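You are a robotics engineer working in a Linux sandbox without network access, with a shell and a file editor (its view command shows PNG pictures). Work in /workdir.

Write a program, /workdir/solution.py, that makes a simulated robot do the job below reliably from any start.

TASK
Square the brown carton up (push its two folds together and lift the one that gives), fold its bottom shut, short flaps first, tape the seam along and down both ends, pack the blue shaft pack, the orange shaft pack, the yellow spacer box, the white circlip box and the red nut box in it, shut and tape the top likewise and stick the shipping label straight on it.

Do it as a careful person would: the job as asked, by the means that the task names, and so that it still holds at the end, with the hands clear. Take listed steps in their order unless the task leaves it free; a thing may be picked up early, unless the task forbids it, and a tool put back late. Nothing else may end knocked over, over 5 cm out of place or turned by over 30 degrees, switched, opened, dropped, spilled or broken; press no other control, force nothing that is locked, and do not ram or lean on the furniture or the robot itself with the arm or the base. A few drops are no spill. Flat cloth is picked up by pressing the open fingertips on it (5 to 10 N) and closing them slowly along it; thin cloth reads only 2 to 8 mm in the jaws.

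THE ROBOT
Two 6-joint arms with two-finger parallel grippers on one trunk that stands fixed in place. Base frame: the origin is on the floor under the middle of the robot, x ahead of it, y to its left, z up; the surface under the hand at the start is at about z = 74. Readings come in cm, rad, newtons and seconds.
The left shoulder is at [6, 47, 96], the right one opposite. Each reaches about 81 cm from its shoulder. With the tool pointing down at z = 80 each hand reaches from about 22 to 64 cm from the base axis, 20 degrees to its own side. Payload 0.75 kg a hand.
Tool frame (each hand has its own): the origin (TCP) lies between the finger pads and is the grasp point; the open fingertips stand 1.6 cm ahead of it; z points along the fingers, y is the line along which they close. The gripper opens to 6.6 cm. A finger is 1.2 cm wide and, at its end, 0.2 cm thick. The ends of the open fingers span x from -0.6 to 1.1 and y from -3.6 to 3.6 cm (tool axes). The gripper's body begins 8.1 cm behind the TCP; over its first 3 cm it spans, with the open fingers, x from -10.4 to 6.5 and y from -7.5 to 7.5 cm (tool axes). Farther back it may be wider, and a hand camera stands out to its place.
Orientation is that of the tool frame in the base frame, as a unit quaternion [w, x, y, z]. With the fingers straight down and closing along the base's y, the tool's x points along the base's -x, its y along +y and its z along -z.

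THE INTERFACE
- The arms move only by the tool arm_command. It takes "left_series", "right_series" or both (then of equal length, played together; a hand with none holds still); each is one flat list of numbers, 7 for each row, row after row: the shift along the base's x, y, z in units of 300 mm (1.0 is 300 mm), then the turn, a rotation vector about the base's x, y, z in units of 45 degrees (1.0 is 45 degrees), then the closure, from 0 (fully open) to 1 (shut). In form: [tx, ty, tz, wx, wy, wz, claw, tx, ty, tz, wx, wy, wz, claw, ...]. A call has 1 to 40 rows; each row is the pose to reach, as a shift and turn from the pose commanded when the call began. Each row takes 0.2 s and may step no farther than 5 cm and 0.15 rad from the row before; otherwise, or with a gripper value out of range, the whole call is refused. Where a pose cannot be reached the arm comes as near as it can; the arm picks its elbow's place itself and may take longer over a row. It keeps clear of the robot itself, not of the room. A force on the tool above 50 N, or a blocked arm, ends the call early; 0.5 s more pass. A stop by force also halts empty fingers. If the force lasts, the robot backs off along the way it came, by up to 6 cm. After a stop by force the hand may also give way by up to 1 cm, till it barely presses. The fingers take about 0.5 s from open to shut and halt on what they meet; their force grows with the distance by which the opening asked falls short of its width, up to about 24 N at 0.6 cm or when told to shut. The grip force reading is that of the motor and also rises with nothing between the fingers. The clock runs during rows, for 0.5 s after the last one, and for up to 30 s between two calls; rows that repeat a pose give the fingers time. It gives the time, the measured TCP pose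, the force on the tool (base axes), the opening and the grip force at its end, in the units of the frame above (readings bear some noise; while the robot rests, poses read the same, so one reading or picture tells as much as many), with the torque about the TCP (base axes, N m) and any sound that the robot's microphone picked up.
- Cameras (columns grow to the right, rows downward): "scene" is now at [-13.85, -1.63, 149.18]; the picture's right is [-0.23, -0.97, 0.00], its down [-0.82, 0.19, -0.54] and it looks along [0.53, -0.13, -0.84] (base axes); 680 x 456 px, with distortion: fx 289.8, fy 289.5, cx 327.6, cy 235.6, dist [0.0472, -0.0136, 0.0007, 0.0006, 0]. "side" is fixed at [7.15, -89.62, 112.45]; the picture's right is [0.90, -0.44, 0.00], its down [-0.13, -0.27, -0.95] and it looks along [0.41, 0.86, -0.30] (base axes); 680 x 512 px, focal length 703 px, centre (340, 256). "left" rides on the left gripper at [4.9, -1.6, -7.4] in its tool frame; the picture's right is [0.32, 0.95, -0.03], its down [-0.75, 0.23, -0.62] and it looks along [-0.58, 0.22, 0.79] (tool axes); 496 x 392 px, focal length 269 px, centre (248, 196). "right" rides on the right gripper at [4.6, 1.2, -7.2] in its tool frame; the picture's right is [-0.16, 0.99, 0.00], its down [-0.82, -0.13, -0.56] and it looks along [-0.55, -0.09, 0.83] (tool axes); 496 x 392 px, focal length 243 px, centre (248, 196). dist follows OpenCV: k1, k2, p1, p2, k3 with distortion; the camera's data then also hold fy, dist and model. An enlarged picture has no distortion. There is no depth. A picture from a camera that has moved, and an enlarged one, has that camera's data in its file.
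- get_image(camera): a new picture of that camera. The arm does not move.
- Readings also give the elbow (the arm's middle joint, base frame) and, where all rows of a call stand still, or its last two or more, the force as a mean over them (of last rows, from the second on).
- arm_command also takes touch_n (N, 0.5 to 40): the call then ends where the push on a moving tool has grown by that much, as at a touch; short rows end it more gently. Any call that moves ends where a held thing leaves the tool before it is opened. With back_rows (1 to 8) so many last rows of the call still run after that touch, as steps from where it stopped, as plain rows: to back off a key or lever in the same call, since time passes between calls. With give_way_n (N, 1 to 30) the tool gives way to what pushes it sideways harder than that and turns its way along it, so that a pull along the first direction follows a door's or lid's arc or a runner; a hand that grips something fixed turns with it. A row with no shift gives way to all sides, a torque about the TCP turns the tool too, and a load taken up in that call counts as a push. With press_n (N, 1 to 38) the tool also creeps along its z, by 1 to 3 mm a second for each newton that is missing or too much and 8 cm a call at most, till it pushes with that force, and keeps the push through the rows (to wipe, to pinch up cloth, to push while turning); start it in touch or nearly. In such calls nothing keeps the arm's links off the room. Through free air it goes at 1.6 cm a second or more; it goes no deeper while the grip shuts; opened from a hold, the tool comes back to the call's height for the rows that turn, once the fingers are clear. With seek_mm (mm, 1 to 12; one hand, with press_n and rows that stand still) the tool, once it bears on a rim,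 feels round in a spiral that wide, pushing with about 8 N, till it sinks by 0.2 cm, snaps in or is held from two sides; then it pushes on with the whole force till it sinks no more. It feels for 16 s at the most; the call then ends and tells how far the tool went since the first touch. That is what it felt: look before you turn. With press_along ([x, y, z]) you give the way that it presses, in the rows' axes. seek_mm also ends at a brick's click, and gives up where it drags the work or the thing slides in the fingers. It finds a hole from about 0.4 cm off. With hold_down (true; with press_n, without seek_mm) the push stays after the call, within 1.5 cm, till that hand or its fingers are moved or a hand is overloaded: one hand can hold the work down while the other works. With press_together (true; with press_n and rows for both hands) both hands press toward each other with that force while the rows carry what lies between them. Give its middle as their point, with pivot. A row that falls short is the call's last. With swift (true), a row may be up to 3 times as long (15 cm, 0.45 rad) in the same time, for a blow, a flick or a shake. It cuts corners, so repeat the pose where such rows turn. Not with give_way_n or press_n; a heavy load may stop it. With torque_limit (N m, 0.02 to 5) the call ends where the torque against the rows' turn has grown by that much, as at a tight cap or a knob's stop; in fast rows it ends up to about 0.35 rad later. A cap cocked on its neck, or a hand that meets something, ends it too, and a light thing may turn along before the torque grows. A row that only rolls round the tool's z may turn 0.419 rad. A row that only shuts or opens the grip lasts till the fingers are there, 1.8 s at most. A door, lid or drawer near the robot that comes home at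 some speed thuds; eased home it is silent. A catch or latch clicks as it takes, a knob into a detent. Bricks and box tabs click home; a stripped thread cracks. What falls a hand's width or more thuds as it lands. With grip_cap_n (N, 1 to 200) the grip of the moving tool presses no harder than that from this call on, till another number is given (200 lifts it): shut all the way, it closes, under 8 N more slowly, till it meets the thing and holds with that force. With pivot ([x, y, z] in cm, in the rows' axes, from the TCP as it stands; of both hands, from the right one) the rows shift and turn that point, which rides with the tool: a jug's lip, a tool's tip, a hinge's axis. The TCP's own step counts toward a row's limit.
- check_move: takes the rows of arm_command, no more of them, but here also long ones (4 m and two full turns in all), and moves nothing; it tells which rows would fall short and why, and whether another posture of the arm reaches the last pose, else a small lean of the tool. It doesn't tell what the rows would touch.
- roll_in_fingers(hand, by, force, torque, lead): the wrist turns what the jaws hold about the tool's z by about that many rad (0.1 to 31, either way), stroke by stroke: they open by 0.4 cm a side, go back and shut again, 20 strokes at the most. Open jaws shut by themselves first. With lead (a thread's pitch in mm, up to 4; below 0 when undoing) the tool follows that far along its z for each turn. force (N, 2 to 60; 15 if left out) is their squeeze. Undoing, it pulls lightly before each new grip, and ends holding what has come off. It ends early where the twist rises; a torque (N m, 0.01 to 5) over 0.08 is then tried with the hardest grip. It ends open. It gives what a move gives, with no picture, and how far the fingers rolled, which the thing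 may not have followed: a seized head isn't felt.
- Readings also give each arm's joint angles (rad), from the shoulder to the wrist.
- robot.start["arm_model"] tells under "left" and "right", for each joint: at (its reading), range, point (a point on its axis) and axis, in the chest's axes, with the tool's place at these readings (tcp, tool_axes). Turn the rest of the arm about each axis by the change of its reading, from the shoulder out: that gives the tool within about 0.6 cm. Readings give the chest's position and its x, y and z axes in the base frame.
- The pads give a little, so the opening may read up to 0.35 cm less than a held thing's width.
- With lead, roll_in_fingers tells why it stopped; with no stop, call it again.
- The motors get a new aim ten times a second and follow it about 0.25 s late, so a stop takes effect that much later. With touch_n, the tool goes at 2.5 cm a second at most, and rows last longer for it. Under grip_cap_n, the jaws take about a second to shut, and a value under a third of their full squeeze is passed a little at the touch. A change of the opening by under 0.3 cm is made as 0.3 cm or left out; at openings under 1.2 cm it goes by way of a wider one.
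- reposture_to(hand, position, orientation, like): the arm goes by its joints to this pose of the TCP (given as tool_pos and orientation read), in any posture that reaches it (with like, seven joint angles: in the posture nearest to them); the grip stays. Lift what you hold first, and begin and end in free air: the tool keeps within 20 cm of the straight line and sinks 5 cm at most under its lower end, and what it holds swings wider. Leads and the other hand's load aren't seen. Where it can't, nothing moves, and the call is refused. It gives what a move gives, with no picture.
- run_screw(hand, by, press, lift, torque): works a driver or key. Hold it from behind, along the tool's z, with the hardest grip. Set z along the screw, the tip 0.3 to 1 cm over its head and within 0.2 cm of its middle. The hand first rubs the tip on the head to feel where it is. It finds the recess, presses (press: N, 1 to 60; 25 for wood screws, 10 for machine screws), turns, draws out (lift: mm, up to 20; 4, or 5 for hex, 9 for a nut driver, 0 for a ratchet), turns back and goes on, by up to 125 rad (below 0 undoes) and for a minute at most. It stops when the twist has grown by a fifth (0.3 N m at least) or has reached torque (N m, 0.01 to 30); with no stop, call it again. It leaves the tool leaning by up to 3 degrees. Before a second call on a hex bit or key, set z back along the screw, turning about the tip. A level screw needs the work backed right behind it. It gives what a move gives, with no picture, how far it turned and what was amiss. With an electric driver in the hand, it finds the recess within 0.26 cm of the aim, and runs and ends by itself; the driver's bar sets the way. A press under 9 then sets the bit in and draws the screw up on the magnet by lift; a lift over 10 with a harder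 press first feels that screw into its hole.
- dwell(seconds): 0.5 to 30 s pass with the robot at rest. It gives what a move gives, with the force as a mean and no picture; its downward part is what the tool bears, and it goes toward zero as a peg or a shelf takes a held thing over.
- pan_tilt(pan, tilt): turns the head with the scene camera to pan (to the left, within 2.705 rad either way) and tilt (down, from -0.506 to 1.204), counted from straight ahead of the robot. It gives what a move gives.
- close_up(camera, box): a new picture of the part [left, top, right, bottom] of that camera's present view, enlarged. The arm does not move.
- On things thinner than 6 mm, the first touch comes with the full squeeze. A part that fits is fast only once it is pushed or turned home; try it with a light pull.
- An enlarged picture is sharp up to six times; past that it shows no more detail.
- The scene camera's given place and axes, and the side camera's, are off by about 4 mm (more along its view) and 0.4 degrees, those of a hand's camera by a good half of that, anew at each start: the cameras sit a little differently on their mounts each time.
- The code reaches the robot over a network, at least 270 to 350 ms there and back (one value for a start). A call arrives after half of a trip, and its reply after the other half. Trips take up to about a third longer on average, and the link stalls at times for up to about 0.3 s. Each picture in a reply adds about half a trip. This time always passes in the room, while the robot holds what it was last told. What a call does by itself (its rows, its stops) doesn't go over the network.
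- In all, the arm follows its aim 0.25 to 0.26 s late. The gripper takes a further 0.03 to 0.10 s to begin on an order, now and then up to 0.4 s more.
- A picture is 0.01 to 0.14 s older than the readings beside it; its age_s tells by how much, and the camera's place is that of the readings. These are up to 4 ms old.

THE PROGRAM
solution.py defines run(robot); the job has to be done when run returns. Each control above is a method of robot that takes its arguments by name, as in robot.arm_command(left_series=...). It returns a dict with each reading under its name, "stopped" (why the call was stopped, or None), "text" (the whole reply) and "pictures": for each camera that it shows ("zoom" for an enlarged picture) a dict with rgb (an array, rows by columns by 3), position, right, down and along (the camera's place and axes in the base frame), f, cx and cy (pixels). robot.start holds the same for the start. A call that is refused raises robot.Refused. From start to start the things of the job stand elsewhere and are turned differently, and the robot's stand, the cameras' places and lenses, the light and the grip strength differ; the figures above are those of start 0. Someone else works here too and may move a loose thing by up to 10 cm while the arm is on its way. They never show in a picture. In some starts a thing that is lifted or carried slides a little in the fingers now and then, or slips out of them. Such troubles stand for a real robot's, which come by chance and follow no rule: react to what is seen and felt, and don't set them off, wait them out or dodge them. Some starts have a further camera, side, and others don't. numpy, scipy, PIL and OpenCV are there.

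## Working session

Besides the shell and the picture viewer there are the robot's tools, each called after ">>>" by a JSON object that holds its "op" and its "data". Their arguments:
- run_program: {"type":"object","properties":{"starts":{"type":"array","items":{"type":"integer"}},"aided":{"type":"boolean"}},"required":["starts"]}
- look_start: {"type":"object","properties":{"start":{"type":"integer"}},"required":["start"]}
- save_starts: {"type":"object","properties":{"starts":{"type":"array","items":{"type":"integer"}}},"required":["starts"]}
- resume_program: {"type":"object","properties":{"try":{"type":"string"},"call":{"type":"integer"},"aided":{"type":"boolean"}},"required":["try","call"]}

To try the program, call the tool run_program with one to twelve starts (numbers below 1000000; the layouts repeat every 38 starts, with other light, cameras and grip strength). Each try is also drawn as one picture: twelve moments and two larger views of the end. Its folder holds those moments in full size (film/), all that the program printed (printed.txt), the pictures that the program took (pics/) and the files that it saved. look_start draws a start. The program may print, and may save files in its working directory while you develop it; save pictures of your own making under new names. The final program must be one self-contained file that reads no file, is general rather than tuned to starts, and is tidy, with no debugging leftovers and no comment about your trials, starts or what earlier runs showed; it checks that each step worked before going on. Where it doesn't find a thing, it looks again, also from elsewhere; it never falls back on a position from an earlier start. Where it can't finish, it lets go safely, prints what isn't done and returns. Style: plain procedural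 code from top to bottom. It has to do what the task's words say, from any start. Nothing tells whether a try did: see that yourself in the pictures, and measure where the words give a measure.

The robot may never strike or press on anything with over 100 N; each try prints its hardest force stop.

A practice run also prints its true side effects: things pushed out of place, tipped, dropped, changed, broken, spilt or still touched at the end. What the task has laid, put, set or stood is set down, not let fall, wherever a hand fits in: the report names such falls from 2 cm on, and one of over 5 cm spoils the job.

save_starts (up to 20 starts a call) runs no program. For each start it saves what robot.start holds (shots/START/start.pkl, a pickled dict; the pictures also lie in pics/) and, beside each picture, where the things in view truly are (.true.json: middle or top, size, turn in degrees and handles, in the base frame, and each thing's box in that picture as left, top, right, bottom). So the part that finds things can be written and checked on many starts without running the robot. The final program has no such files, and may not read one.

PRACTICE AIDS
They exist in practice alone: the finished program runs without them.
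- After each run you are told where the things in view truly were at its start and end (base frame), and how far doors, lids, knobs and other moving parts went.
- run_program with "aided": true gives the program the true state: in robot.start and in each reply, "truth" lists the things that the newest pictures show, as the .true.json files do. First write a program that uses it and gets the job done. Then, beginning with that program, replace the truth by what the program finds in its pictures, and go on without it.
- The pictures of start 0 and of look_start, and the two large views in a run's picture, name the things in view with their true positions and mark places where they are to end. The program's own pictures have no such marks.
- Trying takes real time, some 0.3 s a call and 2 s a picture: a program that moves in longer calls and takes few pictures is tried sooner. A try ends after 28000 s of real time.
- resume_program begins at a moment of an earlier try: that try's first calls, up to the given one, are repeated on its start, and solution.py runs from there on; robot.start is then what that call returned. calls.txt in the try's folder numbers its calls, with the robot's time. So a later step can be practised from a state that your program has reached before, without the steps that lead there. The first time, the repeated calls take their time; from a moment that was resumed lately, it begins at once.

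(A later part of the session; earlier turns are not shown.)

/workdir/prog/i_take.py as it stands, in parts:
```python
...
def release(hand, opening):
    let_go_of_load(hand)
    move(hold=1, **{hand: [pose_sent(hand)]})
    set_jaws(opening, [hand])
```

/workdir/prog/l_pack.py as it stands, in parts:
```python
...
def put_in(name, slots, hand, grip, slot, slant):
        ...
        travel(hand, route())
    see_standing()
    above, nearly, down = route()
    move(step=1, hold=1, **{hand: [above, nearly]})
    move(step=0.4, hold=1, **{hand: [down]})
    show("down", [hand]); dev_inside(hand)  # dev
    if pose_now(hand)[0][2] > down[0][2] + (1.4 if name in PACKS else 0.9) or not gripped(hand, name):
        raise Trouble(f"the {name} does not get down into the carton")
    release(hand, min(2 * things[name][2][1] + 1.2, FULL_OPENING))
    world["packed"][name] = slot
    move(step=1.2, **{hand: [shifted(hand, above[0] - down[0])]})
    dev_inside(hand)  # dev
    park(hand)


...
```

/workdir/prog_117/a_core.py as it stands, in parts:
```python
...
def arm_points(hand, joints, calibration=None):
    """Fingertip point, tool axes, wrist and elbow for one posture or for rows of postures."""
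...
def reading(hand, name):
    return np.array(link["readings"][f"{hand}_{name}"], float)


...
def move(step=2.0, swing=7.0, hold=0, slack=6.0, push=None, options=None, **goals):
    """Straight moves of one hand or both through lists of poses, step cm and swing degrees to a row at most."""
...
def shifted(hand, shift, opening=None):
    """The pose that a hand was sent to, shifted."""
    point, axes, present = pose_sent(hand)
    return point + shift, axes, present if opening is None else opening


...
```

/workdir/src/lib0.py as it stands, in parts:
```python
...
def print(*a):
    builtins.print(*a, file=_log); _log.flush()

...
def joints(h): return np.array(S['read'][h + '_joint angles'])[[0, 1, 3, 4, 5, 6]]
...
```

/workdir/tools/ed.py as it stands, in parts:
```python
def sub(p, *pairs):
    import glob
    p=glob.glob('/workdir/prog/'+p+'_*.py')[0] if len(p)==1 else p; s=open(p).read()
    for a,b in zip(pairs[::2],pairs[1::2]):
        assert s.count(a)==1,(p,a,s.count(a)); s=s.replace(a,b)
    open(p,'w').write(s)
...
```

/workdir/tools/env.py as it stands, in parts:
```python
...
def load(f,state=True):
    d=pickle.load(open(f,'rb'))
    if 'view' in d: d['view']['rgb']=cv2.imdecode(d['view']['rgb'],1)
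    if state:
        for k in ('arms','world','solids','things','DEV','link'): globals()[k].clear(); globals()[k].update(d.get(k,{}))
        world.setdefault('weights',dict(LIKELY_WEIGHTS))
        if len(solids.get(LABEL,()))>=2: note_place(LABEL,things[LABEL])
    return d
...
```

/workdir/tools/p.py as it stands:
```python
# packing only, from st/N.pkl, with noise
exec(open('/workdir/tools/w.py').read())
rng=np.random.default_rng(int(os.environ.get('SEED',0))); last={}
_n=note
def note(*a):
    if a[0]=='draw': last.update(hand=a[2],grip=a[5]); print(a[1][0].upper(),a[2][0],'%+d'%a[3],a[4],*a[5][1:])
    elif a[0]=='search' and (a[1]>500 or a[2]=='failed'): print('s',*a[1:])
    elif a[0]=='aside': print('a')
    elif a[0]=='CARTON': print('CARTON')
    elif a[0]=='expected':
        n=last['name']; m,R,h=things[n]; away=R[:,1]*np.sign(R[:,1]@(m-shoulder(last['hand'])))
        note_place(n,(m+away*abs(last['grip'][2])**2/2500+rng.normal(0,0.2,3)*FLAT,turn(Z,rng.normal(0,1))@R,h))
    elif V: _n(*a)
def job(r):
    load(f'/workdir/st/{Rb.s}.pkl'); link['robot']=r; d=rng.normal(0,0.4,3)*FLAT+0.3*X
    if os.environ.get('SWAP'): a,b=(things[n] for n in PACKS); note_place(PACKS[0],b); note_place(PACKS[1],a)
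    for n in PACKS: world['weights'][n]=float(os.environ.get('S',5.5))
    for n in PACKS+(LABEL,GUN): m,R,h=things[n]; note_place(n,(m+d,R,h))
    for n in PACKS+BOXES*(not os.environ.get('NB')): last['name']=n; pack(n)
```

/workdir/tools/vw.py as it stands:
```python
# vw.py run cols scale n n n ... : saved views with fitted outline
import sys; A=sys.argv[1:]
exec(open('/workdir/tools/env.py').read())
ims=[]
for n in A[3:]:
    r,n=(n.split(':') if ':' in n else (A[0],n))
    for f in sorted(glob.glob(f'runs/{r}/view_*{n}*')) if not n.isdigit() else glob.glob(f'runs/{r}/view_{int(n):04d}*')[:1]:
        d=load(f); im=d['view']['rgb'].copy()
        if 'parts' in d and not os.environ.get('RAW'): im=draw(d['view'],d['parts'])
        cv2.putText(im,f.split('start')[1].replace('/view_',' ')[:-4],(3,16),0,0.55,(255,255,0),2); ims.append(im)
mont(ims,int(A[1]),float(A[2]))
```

```bash
cd /workdir && cat > tools/packstat.py <<'EOF'
import glob,re,sys
import numpy as np
for f in sorted(sum((glob.glob(f'/workdir/runs/{a}_*/log.txt') for a in sys.argv[1:]),[])):
    L=open(f).read().split('\n'); ins=[]; plan=''; held='';down=''
    for l in L:
        if 'CKPT packing the yellow' in l: break
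        if 'plan orange' in l: plan=l.split('pack')[1]
        if 'in hand orange' in l: held=re.search(r'\[(.*?)\]',l).group(1).split()
        if ' down ' in l: down=re.search(r'dp \[(.*?)\]',l).group(1).split()
        if ' inside ' in l: ins.append([float(x.split()[1]) for x in re.findall(r'\[(.*?)\]',l)])
    if len(ins)>=4 and len(ins[-1])==2 and len(ins[-2])==2:
        print(f[14:-8].replace('start',''),plan,'b',ins[-3][0],ins[-2][0],ins[-1][0],'o',ins[-2][1],ins[-1][1],'gap',round(abs(ins[-1][0]-ins[-1][1])-3,1),'roll',held[3],'dz',held[2])
EOF
python3 tools/packstat.py 110 111 117 | sed 's/ -4.50//' | awk '{print $(NF-4), $0}' | sort -n | cut -d' ' -f2-
```

```text
117_26  (left (0 24 -13) (0 -2.50) 24) b 2.11 2.25 2.64 o -1.56 -1.66 gap 1.3 roll 5.31 dz 0.22
110_26  (left (0 16 -13) (0 -2.50) 16) b 2.28 2.38 2.78 o -1.82 -1.82 gap 1.6 roll 5.82 dz 0.38
111_48  (right (0 -8 13) (0 -2.50) -8) b 2.76 2.68 2.78 o -2.02 -2.22 gap 2.0 roll -4.4 dz -0.08
110_35  (right (0 8 0) (0 -2.50) 8) b 2.49 2.48 2.77 o -2.14 -2.34 gap 2.1 roll -3.84 dz -0.31
111_49  (right (180 8 -13) (0 2.50) 8) b -2.76 -2.77 -2.77 o 2.35 2.35 gap 2.1 roll -3.66 dz -0.05
110_17  (right (180 16 -13) (0 2.50) 8) b -2.83 -2.75 -2.85 o 2.35 2.35 gap 2.2 roll -0.04 dz 0.01
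110_31  (right (180 8 -13) (0 2.50) 8) b -3.11 -2.9 -2.9 o 2.41 2.32 gap 2.2 roll -2.38 dz -0.09
110_44  (left (0 8 -13) (0 -2.50) 8) b 2.77 2.82 3.02 o -2.09 -2.19 gap 2.2 roll 5.49 dz 0.43
111_24  (right (0 0 0) (0 -2.50) 0) b 2.29 2.23 2.62 o -2.49 -2.69 gap 2.3 roll -3.53 dz 0.18
111_52  (right (0 16 0) (0 -2.50) 16) b 2.34 2.53 2.63 o -2.56 -2.66 gap 2.3 roll -0.86 dz 0.4
111_57  (right (180 0 -7) (0 2.50) 0) b -2.84 -2.76 -2.96 o 2.25 2.35 gap 2.3 roll 1.29 dz -0.21
117_39  (left (0 0 13) (0 2.50) 0) b -3.11 -3.14 -3.14 o 2.06 2.17 gap 2.3 roll 10.83 dz -0.26
110_25  (left (0 0 0) (0 2.50) 0) b -2.71 -2.71 -2.81 o 2.49 2.59 gap 2.4 roll 2.03 dz 0.16
110_37  (right (0 0 0) (0 2.50) 0) b -2.5 -2.62 -2.82 o 2.56 2.57 gap 2.4 roll -5.2 dz 0.14
111_53  (right (180 24 -13) (0 -2.50) 16) b 2.55 2.51 2.61 o -2.38 -2.78 gap 2.4 roll -3.73 dz 0.3
111_66  (right (180 16 -13) (0 2.50) 8) b -3.08 -3.02 -3.02 o 2.48 2.39 gap 2.4 roll -0.24 dz 0.07
117_40  (right (180 8 -13) (0 2.50) 8) b -3.25 -3.12 -3.12 o 2.37 2.28 gap 2.4 roll -2.29 dz 0.26
117_42  (right (180 8 -7) (0 2.50) 8) b -2.85 -2.84 -3.04 o 2.36 2.37 gap 2.4 roll -1.19 dz -0.05
110_11  (right (180 16 -7) (0 -2.50) 16) b 2.57 2.38 2.58 o -2.53 -2.93 gap 2.5 roll -7.23 dz -0.06
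111_51  (right (180 16 -13) (0 2.50) 8) b -2.83 -2.55 -2.95 o 2.56 2.55 gap 2.5 roll -4. dz 0.12
117_45  (right (0 0 7) (0 2.50) 0) b -3.08 -2.77 -2.77 o 2.23 2.73 gap 2.5 roll -6.93 dz 0.
110_27  (right (0 8 7) (0 -2.50) 8) b 2.45 2.44 3.53 o -2.07 -2.16 gap 2.7 roll -4.92 dz 0.22
110_34  (right (180 16 -13) (0 2.50) 8) b -2.96 -2.96 -2.96 o 2.45 2.76 gap 2.7 roll 0.83 dz 0.29
111_70  (left (0 24 0) (0 -2.50) 16) b 2.4 2.38 3.29 o -2.23 -2.43 gap 2.7 roll 0.17 dz 0.49
117_41  (left (0 16 13) (0 2.50) 8) b -2.86 -2.86 -2.86 o 2.54 2.84 gap 2.7 roll 0.64 dz 0.19
117_47  (right (180 16 0) (0 2.50) 16) b -2.94 -2.88 -3.38 o 2.23 2.33 gap 2.7 roll -2.18 dz 0.05
117_59  (right (180 16 -13) (0 -2.50) 16) b 2.76 2.71 2.71 o -2.49 -3.09 gap 2.8 roll -9.02 dz 0.26
111_64  (left (180 8 7) (0 2.50) 8) b -2.74 -2.7 -3.5 o 2.5 2.4 gap 2.9 roll 0.96 dz 0.01
110_32  (left (0 16 7) (0 -2.50) 16) b 2.52 2.37 3.47 o -2.44 -2.74 gap 3.2 roll -4.56 dz 0.24
111_46  (right (0 0 0) (0 2.50) 0) b -2.83 -2.48 -3.78 o 2.61 2.62 gap 3.4 roll -0.95 dz 0.32
117_46  (right (0 0 0) (0 2.50) 0) b -2.78 -2.46 -3.96 o 2.54 2.45 gap 3.4 roll -1.38 dz 0.39
117_43  (left (0 32 0) (0 2.50) 24) b -2.87 -2.52 -4.02 o 2.48 2.68 gap 3.7 roll 1.8 dz 0.22
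```

```bash
cd /workdir && cat > tools/tip.py <<'EOF'
exec(open('/workdir/tools/env.py').read())
run,a,b=sys.argv[1],int(sys.argv[2]),int(sys.argv[3])
load(sorted(glob.glob(f'runs/{run}/state_*.pkl'),key=lambda f:abs(int(f.split('_')[-1][:-4])-b))[0])
for l in open(f'runs/{run}/joints.txt'):
    r=json.loads(l)
    if a<=r[0]<=b and (len(sys.argv)<5 or r[1][0]==sys.argv[4]):
        p,R=arm_points(r[1],np.array(r[3]))[:2]; q=arm_points(r[1],np.array(r[2][6:12]))[0]
        print(r[0],r[1][0],p.round(1),'d',(p-q).round(1),'z',R[:,2],'F',np.round(r[4]),'op',round(r[2][21],1))
EOF
python3 tools/tip.py 117_start46 507 512; python3 tools/tip.py 117_start43 495 500; grep -E '^(50[3-9]|49[0-7]) ' runs/117_start46/log.txt | grep -E 'down|lifted|carton' | cut -c1-200; python3 tools/vw.py 117_start46 3 1 509 513 538
```

```text
507 r [38.8 -4.1 77.8] d [ 0.1 -0.   0.1] z [ 0.21 -0.01 -0.98] F [2. 3. 2.] op 0.0
508 r [38.8 -4.  75.7] d [0.  0.1 0. ] z [ 0.21 -0.01 -0.98] F [0. 2. 2.] op 0.0
510 r [38.6 -4.1 75.4] d [-0.1 -0.  -0.3] z [ 0.2  -0.01 -0.98] F [3. 3. 3.] op 0.0
511 r [38.7 -4.  75.6] d [-0.   0.1 -0.1] z [ 0.21 -0.01 -0.98] F [ 4.  6. -0.] op 4.2
512 r [38.5 -4.  95.3] d [-0.3  0.1  0.1] z [ 0.2  -0.01 -0.98] F [-0. -0. -6.] op 4.2
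495 l [38.1 -1.2 77.1] d [-0.1 -0.2  0. ] z [ 0.17 -0.42 -0.89] F [ 0. -2.  2.] op 0.0
496 l [38.1 -1.2 75.2] d [-0.2 -0.2  0.1] z [ 0.17 -0.41 -0.89] F [-4.  4.  4.] op 0.0
498 l [38.1 -1.3 75.1] d [-0.2 -0.2 -0. ] z [ 0.18 -0.42 -0.89] F [ 2. -2.  4.] op 0.0
499 l [38.  -1.1 74.9] d [-0.3 -0.1 -0.2] z [ 0.17 -0.41 -0.9 ] F [-0. -0.  4.] op 4.2
500 l [38.1 -1.  96.6] d [-0.1 -0.   0.2] z [ 0.18 -0.41 -0.89] F [-0. -0. -6.] op 4.2
506 carton fit [ 36.04  -4.05 -92.19  88.5  -15.   -15.79  -8.66 -15.28] 0.95 0.85
506  carton (44.00 -4.70 79.70) -92.00 90  {backT:-9.3 backwall:88.3 frontT:-8.9 leftT:-15.3 leftwall:91.7 rightT:-15.8 rightwall:91.7}
508 down r p [38.77 -4.02 75.72] dp [0.01 0.08 0.02] dR [-0.2 -0.4  0.1] F [0.4 1.7 2.5] w 2.92
```

View /workdir/v/a.png

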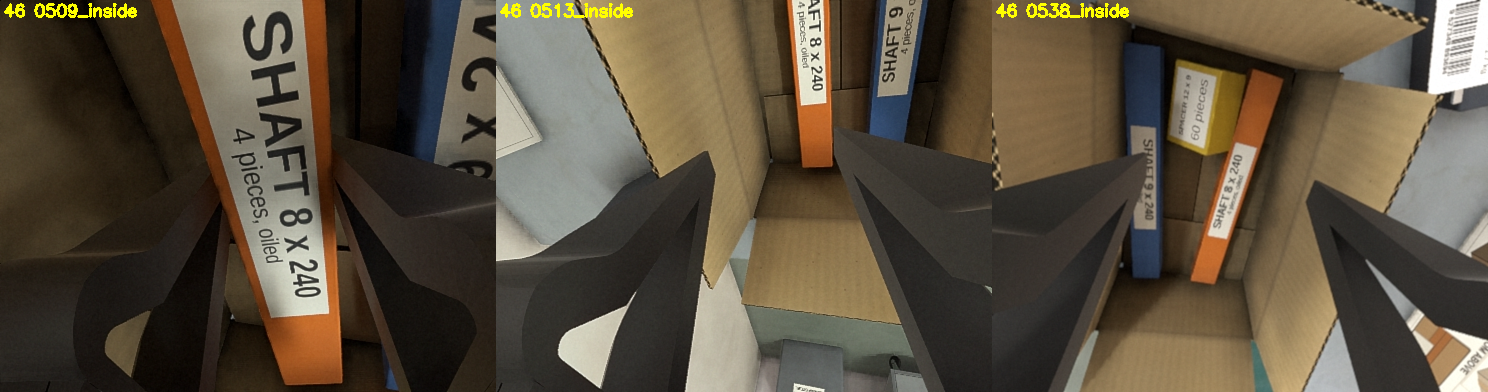

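```bash
cd /workdir && python3 - <<'EOF'
exec(open('/workdir/tools/ed.py').read())
sub('l','''    release(hand, min(2 * things[name][2][1] + 1.2, FULL_OPENING))
    world["packed"][name] = slot
    move(step=1.2, **{hand: [shifted(hand, above[0] - down[0])]})
''','''    width, from_neighbour = float(reading(hand, "width")), 0.18 * slot[1] * things[CARTON][1][:, 1]
    release(hand, min(width + 0.4, FULL_OPENING))
    world["packed"][name] = slot
    move(step=0.15, hold=1, **{hand: [shifted(hand, from_neighbour, min(width + 1.2, FULL_OPENING))]})
    move(step=1.2, **{hand: [(*above[:2], arms[hand]["opening"])]})
''')
EOF
NB=1 T=200 tools/dryall.sh tools/p.py 0 5 8 26 > /dev/null; cat /tmp/all.txt | cut -c1-200; cat prog/h_shut.py prog/g_carry.py
```

```text
[0] B r +10 pRppppppp 12 0;0 ok 121 244 1.6;
[5] s 8 failed;s 8 failed;B r +10 RRpRpRRpp 12 -31;a;O l -10 ppLLpLLp 0 9;5 ok 174 275 1.9;
[8] B r +10 ppppRppp 24 -18;O r -10 LLL 24 0;8 ok 136 262 1.2;
[26] B r +10 RRRppppRp 12 25;s 13 failed;CARTON;a;a;O l -10 pppppppppRRR 12 18;CARTON;26 ok 316 314 7.3;
# ------------------------------------------------------------------ folding the flaps

def on_carton(tip, fingers, opening, hand="right"):
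    """A pose that is given in the carton's own frame; for the left hand, turned by half a turn about the carton's middle."""
    middle, axes, _ = things[CARTON]
    axes = axes @ turn(Z, 180 * (hand == "left"))
    return middle + axes @ tip, axes @ fingers, opening


def with_both(pose, rows, **how):
    """Moves both hands through pose(hand, *row) for each of the rows."""
    move(**how, **{hand: [pose(hand, *row) for row in rows] for hand in HANDS})


def slanted_routes(pose, slants, rows, hands=HANDS):
    """{hand: poses} through pose(hand, slant, *row), at the first of the slants with which that arm has room."""
    def route(hand, slant):
        return [pose(hand, slant, *row) for row in rows]

    return {hand: route(*most_room(hand, [(hand, slant) for slant in slants], route, AT_WORK, 0.3)[1]) for hand in hands}


def behind_short_flap(hand, slant, angle, back=0.0):
    """A pose with both fingertips on the outside of a short flap.

    While it is steep, the pads bear on it high up, so that the carton cannot slip sideways and fold flat between the hands.
    """
    tip = turn(Y, -angle) @ [np.interp(angle, [45, 90], [0.3, 0.7]), 0, np.interp(angle, [55, 90], [6.3, 5])]
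    fingers = tool(lean(-X, np.interp(angle, [-20, 0, 22, 45], [slant, 73, 58, slant])), x=-Z)
    return on_carton([END + back, 0, HINGE_HEIGHTS[1]] + tip, fingers, 5.6, hand)


def inside_flap(hand, slant, outward, angle, up=0.0):
    """A pose with the fingertips on the inside of a flap that leans out by this angle."""
    c, s = cos_sin(angle)
    return on_carton(outward * (CARTON_HALF - 0.9 + 6 * s) + (4.9 + 6 * c + up) * Z, tool(lean(-X, slant), x=X), 0, hand)


def astride_long_flap(hand, roll, opening, up, back=0.0, aside=3.2):
    """A pose with one finger outside a long flap and the other, whose place is given, over the short flap beside it."""
    fingers = turn(Y, 62) @ turn(Z, -roll) @ tool(-Z, x=X)
    return on_carton([END - 4.3 + back, -aside, HINGE_HEIGHTS[1] + up] + opening / 2 * fingers[:, 1], fingers, opening, hand)


def astride_seam(hand, slant, up, opening=5.0, aside=0.0):
    """A pose with a fingertip over each long flap: for the right hand near the middle, for the left one at its end."""
    return on_carton([4 if hand == "right" else 11, -aside, CARTON_HALF[2] + 0.3 + up], tool(lean(-X, slant), x=X), opening, hand)


def bend_flaps_outward(*ways):
    """Bends the short flaps (X) or the long ones (-Y) outward: opposite ones at once, so that the pushes balance."""
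    rows = [(ways[0], -30, 5)] + [(way, angle) for way in ways for angle in (-25, 0, 20, 36, 37, 36, 10, -25)] + [(ways[-1], -25, 5)]
    along(come_to_carton(lambda: slanted_routes(inside_flap, (35, 43, 50, 58, 65), rows)), 1, None, step=0.9)


def crease_short_flaps():
    """Folds both short flaps in at once. They spring back half way. A long flap that leans inward would block them."""
    if max(world["upper flaps"][::2]) > 3.5:
        bend_flaps_outward(-Y)
        see_standing(np.where([1, 0, 1, 0], -10, world["upper flaps"]))
    rows = [(-20, 2.5), (-20, 0.5)] + [(angle,) for angle in (0, 22, 45, 70, 90, 110, 80, 45)] + [(45, 6)]
    routes = come_to_carton(lambda: slanted_routes(behind_short_flap, (50, 44, 56, 38), rows))
    near, _, far, _ = world["upper flaps"]
    along(routes, 1, -3, step=0.8)
    look("scene"); angles("shorts")  # dev
    along(routes, -3, None, step=1.2)
    world["upper flaps"] = (min(near, 3), 55, min(far, 3), 55)


def drawing_over_route(hand):
    """Poses that take a hand astride its long flap: from above or, if that leans inward already, from the end."""
    angle = world["upper flaps"][2 * (hand == "left")]
    if angle > 15:
        rows = [(48, 6.6, up, back) for up, back in ((1.4, 8), (1.2, 4), (1.2, 0))]
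    else:
        rows = [(20, 6.6, up, back, 4.6 - 0.11 * np.clip(angle, -25, 3)) for up, back in ((4.3, 7.5), (4.3, 2), (3.2, 0))]
        rows += [(20, 6.6, -0.8), (35, 6.6, -0.3)]
    return [astride_long_flap(hand, *row) for row in rows + [(48, 6.6, 0), (62, 6.6, 0.2), (80, 6.6, 0.3)]]


def draw_long_flaps_over():
    """Each hand holds a short flap down with one finger, and draws a long flap over it with the other."""
    routes = come_to_carton(lambda: {hand: drawing_over_route(hand) for hand in HANDS})
    along(routes, 1, 4, step=1.2)
    exert(left=-26 * Z, right=-26 * Z)
    along(routes, 4, None, step=1, push={hand: things[CARTON][1] @ [0, -5 * SIDE[hand], -26] for hand in HANDS})
    show("rolled"); look("scene"); angles()  # dev
    for _ in range(3):
        with_both(astride_long_flap, [(80, opening, 0.3) for opening in (6.6, 4.6, 2.2)], step=0.3, hold=3, push=dict.fromkeys(HANDS, -26 * Z))
        show("closed")  # dev
        see_standing((70, 90, 70, 90), spread=3)
        if max(reading(hand, "width") for hand in HANDS) < 2.75:
            return
    raise Trouble("the long flaps do not come over the short ones")


def leave_long_flap(hand, opening):
    move(step=0.4, hold=1, push={hand: 0 * Z}, **{hand: [astride_long_flap(hand, 80, opening, 0.35)]})
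    move(step=1, **{hand: [astride_long_flap(hand, 80, opening, up, back) for up, back in ((opening / 8.5, 0), (0.8, 4), (1.2, 8))]})


def press_long_flaps_down():
    """The right hand takes both long flaps over from above, and presses them shut once the left hand is out."""
    leave_long_flap("right", 6.6)
    see_standing((40, 88, 68, 90), (30, 86, 65, 90))
    route = [astride_seam("right", 45, up, 6.6, aside) for up, aside in ((10, 3.5), (6, 3), (5.2, 0), (1.5, -0.2))]
    travel("right", route)
    move(step=0.8, right=route[1:])
    look("scene"); angles("astride"); show("astride", ["right"])  # dev
    leave_long_flap("left", 4.5)
    look("scene"); angles("fork out")  # dev
    move(step=0.5, right=[astride_seam("right", 45, 0.5, 6.6), astride_seam("right", 45, 0, 6.6)])
    exert(right=-12 * Z)
    show("held", ["right"])  # dev
    if pose_now("right")[0][2] > pose_sent("right")[0][2] + 1.2:
        raise Trouble("the flaps do not go down")
    see_shut()


def hold_shut():
    """The left hand's pads hold the long flaps and the carton down."""
    routes = come_to_carton(lambda: slanted_routes(astride_seam, (17, 19, 22, 26, 32), [(4,), (-0.1,)], ["left"]), see_shut)
    along(routes, 1, None, step=0.8)
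    exert(left=-22 * Z)
    show("held", ["left"])  # dev


def fold_shut():
    """Folds the short flaps in and the long ones over them. The left hand stays and holds these down."""
    if world["upper flaps"][2] > 72:
        return hold_shut()
    if max(world["upper flaps"][::2]) <= 15:
        crease_short_flaps()
    draw_long_flaps_over()
    ckpt()  # dev
    press_long_flaps_down()
    hold_shut()
    exert(right=0 * Z)
    move(right=[shifted("right", 5 * Z)])
    park("right")
    see_shut()
# ------------------------------------------------------------------ carrying the carton

def standing_frame(x, y, yaw):
    """Middle and axes of the standing carton: on its open flaps or, once it is turned over, on its bottom."""
    return np.array([x, y, world["table"] + MAT + (HINGE_HEIGHTS[0] + FLAP if world["lower flaps"] == OPEN else CARTON_HALF[2])]), turn(Z, yaw)


def note_standing(place):
    things[CARTON] = (*standing_frame(*place), CARTON_HALF)
    solids[CARTON] = carton_blocks(*standing_frame(*place), world["upper flaps"], world["lower flaps"])


@contextlib.contextmanager
def carton_imagined(place, upper, lower):
    """For planning ahead, takes the carton to stand at this place with these flaps."""
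    present = things[CARTON], solids[CARTON], world["upper flaps"], world["lower flaps"]
    world.update({"upper flaps": upper, "lower flaps": lower})
    note_standing(place)
    yield
    things[CARTON], solids[CARTON], world["upper flaps"], world["lower flaps"] = present


def stands_at(place):
    return shift_between(things[CARTON], (*standing_frame(*place), CARTON_HALF)) < 4


def see_standing(*likely_flaps, spread=12.0, least=0.57):
    """Looks at the standing carton; gives its middle, u and w, and notes the angles of its upper flaps."""
    middle, axes, _ = things[CARTON]
    numbers = fit_carton(lambda n: carton_blocks(*standing_frame(*n[:3]), np.minimum(n[4:], 92), world["lower flaps"], n[3]),
                         [np.array([*middle[:2], yaw_of(axes[:, 0]), 90, *flaps]) for flaps in likely_flaps or [world["upper flaps"]]],
                         [2, 2, 8, 3 if world["lower flaps"] == OPEN else 0.5] + [spread] * 4, least)
    things[CARTON] = middle, axes, _ = (*standing_frame(*numbers[:3]), CARTON_HALF)
    world["upper flaps"] = np.minimum(numbers[4:], 90)
    return middle, axes[:, 0], axes[:, 1]


def see_shut():
    return see_standing(SHUT, spread=0.01, least=0.67)


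def come_to_carton(plan, see=see_standing):
    """Takes hands to the start of the routes that plan() gives as {hand: poses}; anew if the carton was moved meanwhile."""
    for _ in range(4):
        routes, (middle, axes, half) = plan(), things[CARTON]
        for hand in routes:
            travel(hand, routes[hand])
        if axes[2, 2] > 0.5:
            see()
        else:
            see_lying(middle - HALF_LENGTH * axes[:, 0], axes[:, 0], [90])
        if shift_between(things[CARTON], (middle, axes, half)) < 0.8:
            return routes
    raise Trouble("the carton does not keep still")


def along(routes, first, last, **how):
    """Moves the hands along a stretch of {hand: poses}."""
    move(**how, **{hand: poses[first:last] for hand, poses in routes.items()})


def on_short_flap(hand, middle, axes, pitch, splay, back=0.0, opening=0.0):
    """The pose in which a hand pinches the upper short flap on its side, clear of the far flap."""
    flap = turn(Y, -SIDE[hand] * splay)
    fingers = flap @ turn(X, -pitch) @ tool(-Z, x=-Y)
    tip = [-SIDE[hand] * END, np.interp(pitch, [0, 25, 37, 49], [0, 3, 1.8, 0]), HINGE_HEIGHTS[1]] + 4.9 * flap[:, 2]
    return middle + axes @ (tip + back * fingers[:, 2] / fingers[2, 2]), axes @ fingers, opening


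def carrying_route(hand, carton, goal, pitch, splay):
    """Poses that come at a short flap, lift the carton, stand it at the goal and leave it."""
    (middle, axes), lift = carton[:2], 0.5 if world["packed"] else 1.5
    start, tilt = np.array([*middle[:2], yaw_of(axes[:, 0])]), 90 * (axes[2, 2] < 0.5)
    frames = [(middle + lift * Z, axes)]
    for t in np.linspace(0.1, 1, 10):
        place, level = standing_frame(*(start + t * (goal - start)))
        c, s = cos_sin(tilt * (1 - t))
        frames.append((place + (lift + CARTON_HALF[1] * s + (HINGE_HEIGHTS[0] + FLAP) * (c - 1)) * Z, level @ turn(X, tilt * (1 - t))))
    return ([on_short_flap(hand, middle, axes, pitch, splay, back, 5.8) for back in (4.6, 0)]
            + [on_short_flap(hand, *frame, pitch, splay) for frame in frames + [standing_frame(*goal)]]
            + [on_short_flap(hand, *standing_frame(*goal), angle, splay, back, 4.5) for angle, back in ((pitch, 0), (min(pitch, -10), 5.5))])


def flap_grips():
    """Pitches and splays to pinch a short flap at, the easiest first."""
    best_pitch = 25 if things[CARTON][1][2, 2] < 0.5 else -5
    return sorted(itertools.product(range(-29, 50, 6), (10, 16, 4)), key=lambda grip: abs(grip[0] - best_pitch) + 3 * abs(grip[1] - 10))


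def reaches_flap(hand, carton):
    """Whether a hand could do its part in standing up a carton that lies with this middle and these axes."""
    return most_room(hand, flap_grips(), functools.partial(carrying_route, hand, carton, world["packing place"]), AT_WORK, -1)[0] > -9


def carry_by_flaps(goal):
    """Takes the lying or standing carton by its short flaps and stands it at the goal (x, y, yaw)."""
    def route_of(hand):
        route = functools.partial(carrying_route, hand, things[CARTON], goal)
        return route(*roomiest(hand, flap_grips(), route, AT_WORK))

    routes = come_to_carton(lambda: {hand: route_of(hand) for hand in HANDS})
    along(routes, 1, 2)
    set_jaws(0, HANDS)
    show("pinch")  # dev
    if min(reading(hand, "width") for hand in HANDS) < 0.12:
        along({hand: poses[1::-1] for hand, poses in routes.items()}, 0, None)
        raise Trouble("a flap is not in the jaws")
    along(routes, 2, 3, step=0.4, push=dict.fromkeys(HANDS, 1.4 * len(world["packed"]) * Z))
    along(routes, 3, -3, step=1.5, swing=5)
    show("carried"); look("scene"); angles()  # dev
    along(routes, -3, -2, step=0.4, push=dict.fromkeys(HANDS, 0 * Z))
    along(routes, -2, -1, hold=2)
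    along(routes, -1, None)
    note_standing(goal)
    see_standing()


def swing_end_nearer(hand):
    """Turns one end of the lying carton toward the robot by its flap. This is pinched low, or the fingers would catch the flap above."""
    def swung(angle):
        (middle, axes, _), swing = things[CARTON], turn(Z, SIDE[hand] * angle)
        return middle + 5 * SIDE[hand] * (axes - swing @ axes)[:, 0] - 2.5 * Z, swing @ axes

    def route(pitch):
        return [on_short_flap(hand, *swung(angle), pitch, 0, back, opening) for angle, back, opening
                in ((0, 4.6, 5.8), (0, 0, 5.8), (7, 0, 0), (14, 0, 0), (14, 0, 4.5), (14, 4.6, 4.5))]

    routes = come_to_carton(lambda: {hand: route(*roomiest(hand, zip((25, 31, 19, 37, 43, 49)), route, AT_WORK))})
    along(routes, 1, 2)
    set_jaws(0, [hand])
    along(routes, 2, 4, step=0.6, swing=3)
    set_jaws(4.5, [hand])
    look("scene"); angles("swung")  # dev
    along(routes, 5, None)
    middle, axes = swung(14)
    see_lying(middle - HALF_LENGTH * axes[:, 0], axes[:, 0], [90])


def stand_up():
    """Stands the lying carton on its top. If a hand does not reach its flap, the other one first turns the carton toward it."""
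    for hand in HANDS * 3:
        if not reaches_flap(hand, things[CARTON]):
            note("SWING", OTHER[hand])  # dev
            swing_end_nearer(OTHER[hand])
    carry_by_flaps(world["packing place"])
```

```bash
cd /workdir && awk '$1>=225 && $1<=345' runs/111_start70/log.txt | cut -c1-230 | sed 's/  */ /g' | head -60
```

```text
225 shorts carton (31.30 -22.20 86.90) -47.00 90 {backB:-7.1 backwall:93.9 frontB:-5.2 leftB:72.1 leftwall:86.1 rightB:75.5 rightwall:86.1}
229 carton fit [ 37.99 -16.86 -47.4 86.8 -0.54 55. -3.02 55. ] 0.88 0.86
229 carton (31.30 -22.30 86.90) -48.00 90 {backwall:93.2 leftB:38.0 leftwall:86.8 rightB:40.3 rightwall:86.8}
232 carton fit [ 37.99 -16.86 -47.41 86.76 -0.45 55.63 -3.13 55. ] 0.88 0.85
232 carton (31.30 -22.30 86.90) -48.00 90 {backwall:93.2 leftB:38.0 leftwall:86.8 rightB:40.3 rightwall:86.8}
234 ! (stopped in row 5 (right hand): the force on the tool passed its limit at 50 N (the readings are from after the stop); the commanded pose is now the measured one)
234 TROUBLE stopped in row 5 (right hand): the force on the tool passed its limit at 50 N (the readings are from after the stop); the commanded pose is now the measured one (seal:2050 fold_shut:1692 draw_long_flaps_over:1643 exert
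234 CKPT trouble t 524.40 cpu 58.57
253 carton fit [ 36.4 -19.45 -45.93 84.84 70.03 86. -5.31 86. ] 0.91 0.82
253 carton (29.50 -24.80 86.90) -46.00 90 {frontB:-5.6 rightB:40.2 rightwall:84.7}
254 tape [ 1.03 0.96 0.98 0.96 0.78 -2.03 -0.28 0.74 0.99 1.17 1.29]
254 roomiest left 1.51 (-170 -17)
254 roomiest right 1.51 (30 17)
257 carton fit [ 36.43 -19.47 -45.88 84.88 72.66 86.17 -5.4 86. ] 0.91 0.74
257 carton (29.50 -24.80 86.90) -46.00 90 {backB:-4.8 frontB:-5.6 leftB:38.1 leftwall:84.7 rightB:40.2 rightwall:84.7}
260 squeeze l p [26.6 -9.45 89.17] dp [-0.01 -0.12 0.01] dR [ 0.4 -0.4 -0.6] F [-13.8 18. 4.4] w 6.6
260 squeeze r p [ 46.09 -29.49 89. ] dp [-0.1 0.08 -0.16] dR [-0.1 0.2 -0.2] F [ 17.3 -11.2 -5.6] w 6.6
262 carried l p [28.9 -5.79 89.72] dp [-0.03 0.04 -0.25] dR [ 0.4 0.1 -0.1] F [-6.4 2. -6.8] w 6.6
262 carried r p [ 45.88 -28. 89.74] dp [-0.19 0.16 -0.22] dR [-0.3 0.4 0.5] F [ 22.1 -11.7 -6.1] w 6.6
263 carton (30.50 -22.10 87.60) -53.00 90 {leftB:38.0 rightB:40.2}
267 carton fit [ 37.57 -16.86 -52.49 89.67 73.99 86.9 -5.74 86. ] 0.94 0.85
267 carton (30.50 -22.10 86.90) -53.00 90 {backB:-4.8 frontB:-5.6 leftB:38.0 rightB:40.2}
270 carton fit [ 37.57 -16.85 -52.5 89.74 72.51 87.74 -5.61 86. ] 0.94 0.93
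270 carton (30.50 -22.10 86.90) -53.00 90 {backB:-4.8 frontB:-5.6 leftB:38.0 rightB:40.2}
273 ! (stopped in row 9 (left hand): the arm was blocked (hand on something outside); the commanded pose is now the measured one)
273 TROUBLE stopped in row 9 (left hand): the arm was blocked (hand on something outside); the commanded pose is now the measured one (seal:2050 fold_shut:1692 draw_long_flaps_over:1644 along:1470 move:505 follow:373 go_on_after:4
273 CKPT trouble t 612.00 cpu 63.12
290 carton fit [ 37.2 -17.12 -58.19 79.33 -15.9 39.86 -5.72 55. ] 0.99 0.97
290 carton (28.80 -20.40 86.90) -58.00 90 {frontB:-14.5 rightB:39.9 rightwall:79.3}
293 carton fit [ 37.21 -17.12 -58.17 79.42 -15.97 28.68 -5.63 55. ] 0.93 0.88
293 carton (28.80 -20.40 86.90) -58.00 90 {backB:-6.3 frontB:-14.5 leftB:38.1 leftwall:79.3 rightB:39.9 rightwall:79.3}
296 shorts carton (29.40 -20.30 86.90) -59.00 90 {backB:-16.8 backwall:98.6 frontB:-22.2 leftB:71.8 leftwall:81.4 rightB:67.6 rightwall:81.4}
300 carton fit [ 37.14 -16.86 -58.38 84.22 -15.02 41.13 -6.1 55. ] 1.00 0.98
300 carton (29.10 -20.70 86.90) -58.00 90 {backB:-5.6 backwall:95.8 frontB:-14.6 leftB:39.9 leftwall:84.2 rightB:40.3 rightwall:84.2}
302 ! (stopped in row 3 (right hand): the force on the tool passed its limit at 50 N (the readings are from after the stop); the commanded pose is now the measured one)
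302 TROUBLE stopped in row 3 (right hand): the force on the tool passed its limit at 50 N (the readings are from after the stop); the commanded pose is now the measured one (seal:2050 fold_shut:1692 draw_long_flaps_over:1643 exert
302 CKPT trouble t 690.30 cpu 67.38
321 carton fit [ 36.16 -18.33 -55.16 81.23 -13.91 40.03 -8.44 55. ] 1.00 0.93
321 carton (28.40 -22.20 86.90) -56.00 90 {frontB:-14.6 rightB:40.3 rightwall:81.4}
321 roomiest left 1.73 (-180 -17)
321 roomiest right 1.88 (-170 -17)
324 carton fit [ 36.16 -18.34 -55.15 81.19 -14.01 40.11 -8.52 55. ] 1.00 0.87
324 carton (28.40 -22.20 86.90) -56.00 90 {backB:-7.1 frontB:-14.6 leftB:39.9 leftwall:81.4 rightB:40.3 rightwall:81.4}
327 squeeze l p [28.09 -6.93 89.17] dp [-0.03 -0.15 -0. ] dR [ 0.3 -0.2 -0.4] F [-9.2 18. 3.5] w 6.6
327 squeeze r p [ 44.16 -29.76 89.01] dp [-0.04 0.12 -0.16] dR [ 0. 0.1 -0.3] F [ 20.4 -12.4 -4.3] w 6.6
329 carried l p [29.24 -5.78 90. ] dp [0.31 0.05 0.03] dR [ 0.2 -0.3 0.2] F [-5. 0.7 -5.5] w 6.6
329 carried r p [ 46. -28.09 89.89] dp [-0.07 0.08 -0.07] dR [-0.1 -0.1 0. ] F [ -3.7 -12.8 2.1] w 6.6
330 carton (30.70 -22.20 87.70) -54.00 90 {leftB:39.9 rightB:40.3}
334 carton fit [ 37.72 -16.89 -52.83 90.5 -14.08 39.73 -8.23 55. ] 0.99 0.92
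334 carton (30.80 -22.10 86.90) -53.00 90 {backB:-7.1 frontB:-14.6 leftB:39.9 rightB:40.3}
337 carton fit [ 37.72 -16.88 -52.87 90.5 -14. 39.75 -8.29 55. ] 0.99 0.86
337 carton (30.80 -22.10 86.90) -53.00 90 {backB:-7.1 frontB:-14.6 leftB:39.9 rightB:40.3}
340 shorts carton (30.80 -22.10 86.90) -53.00 90 {backB:-7.1 frontB:-14.6 leftB:107.3 rightB:110.8}
344 carton fit [ 37.76 -16.91 -52.96 90.29 -14.07 64.06 -8.24 55. ] 0.99 0.99
344 carton (30.80 -22.10 86.90) -53.00 90 {backB:-7.1 frontB:-14.6 leftB:55.8 rightB:58.1}
```

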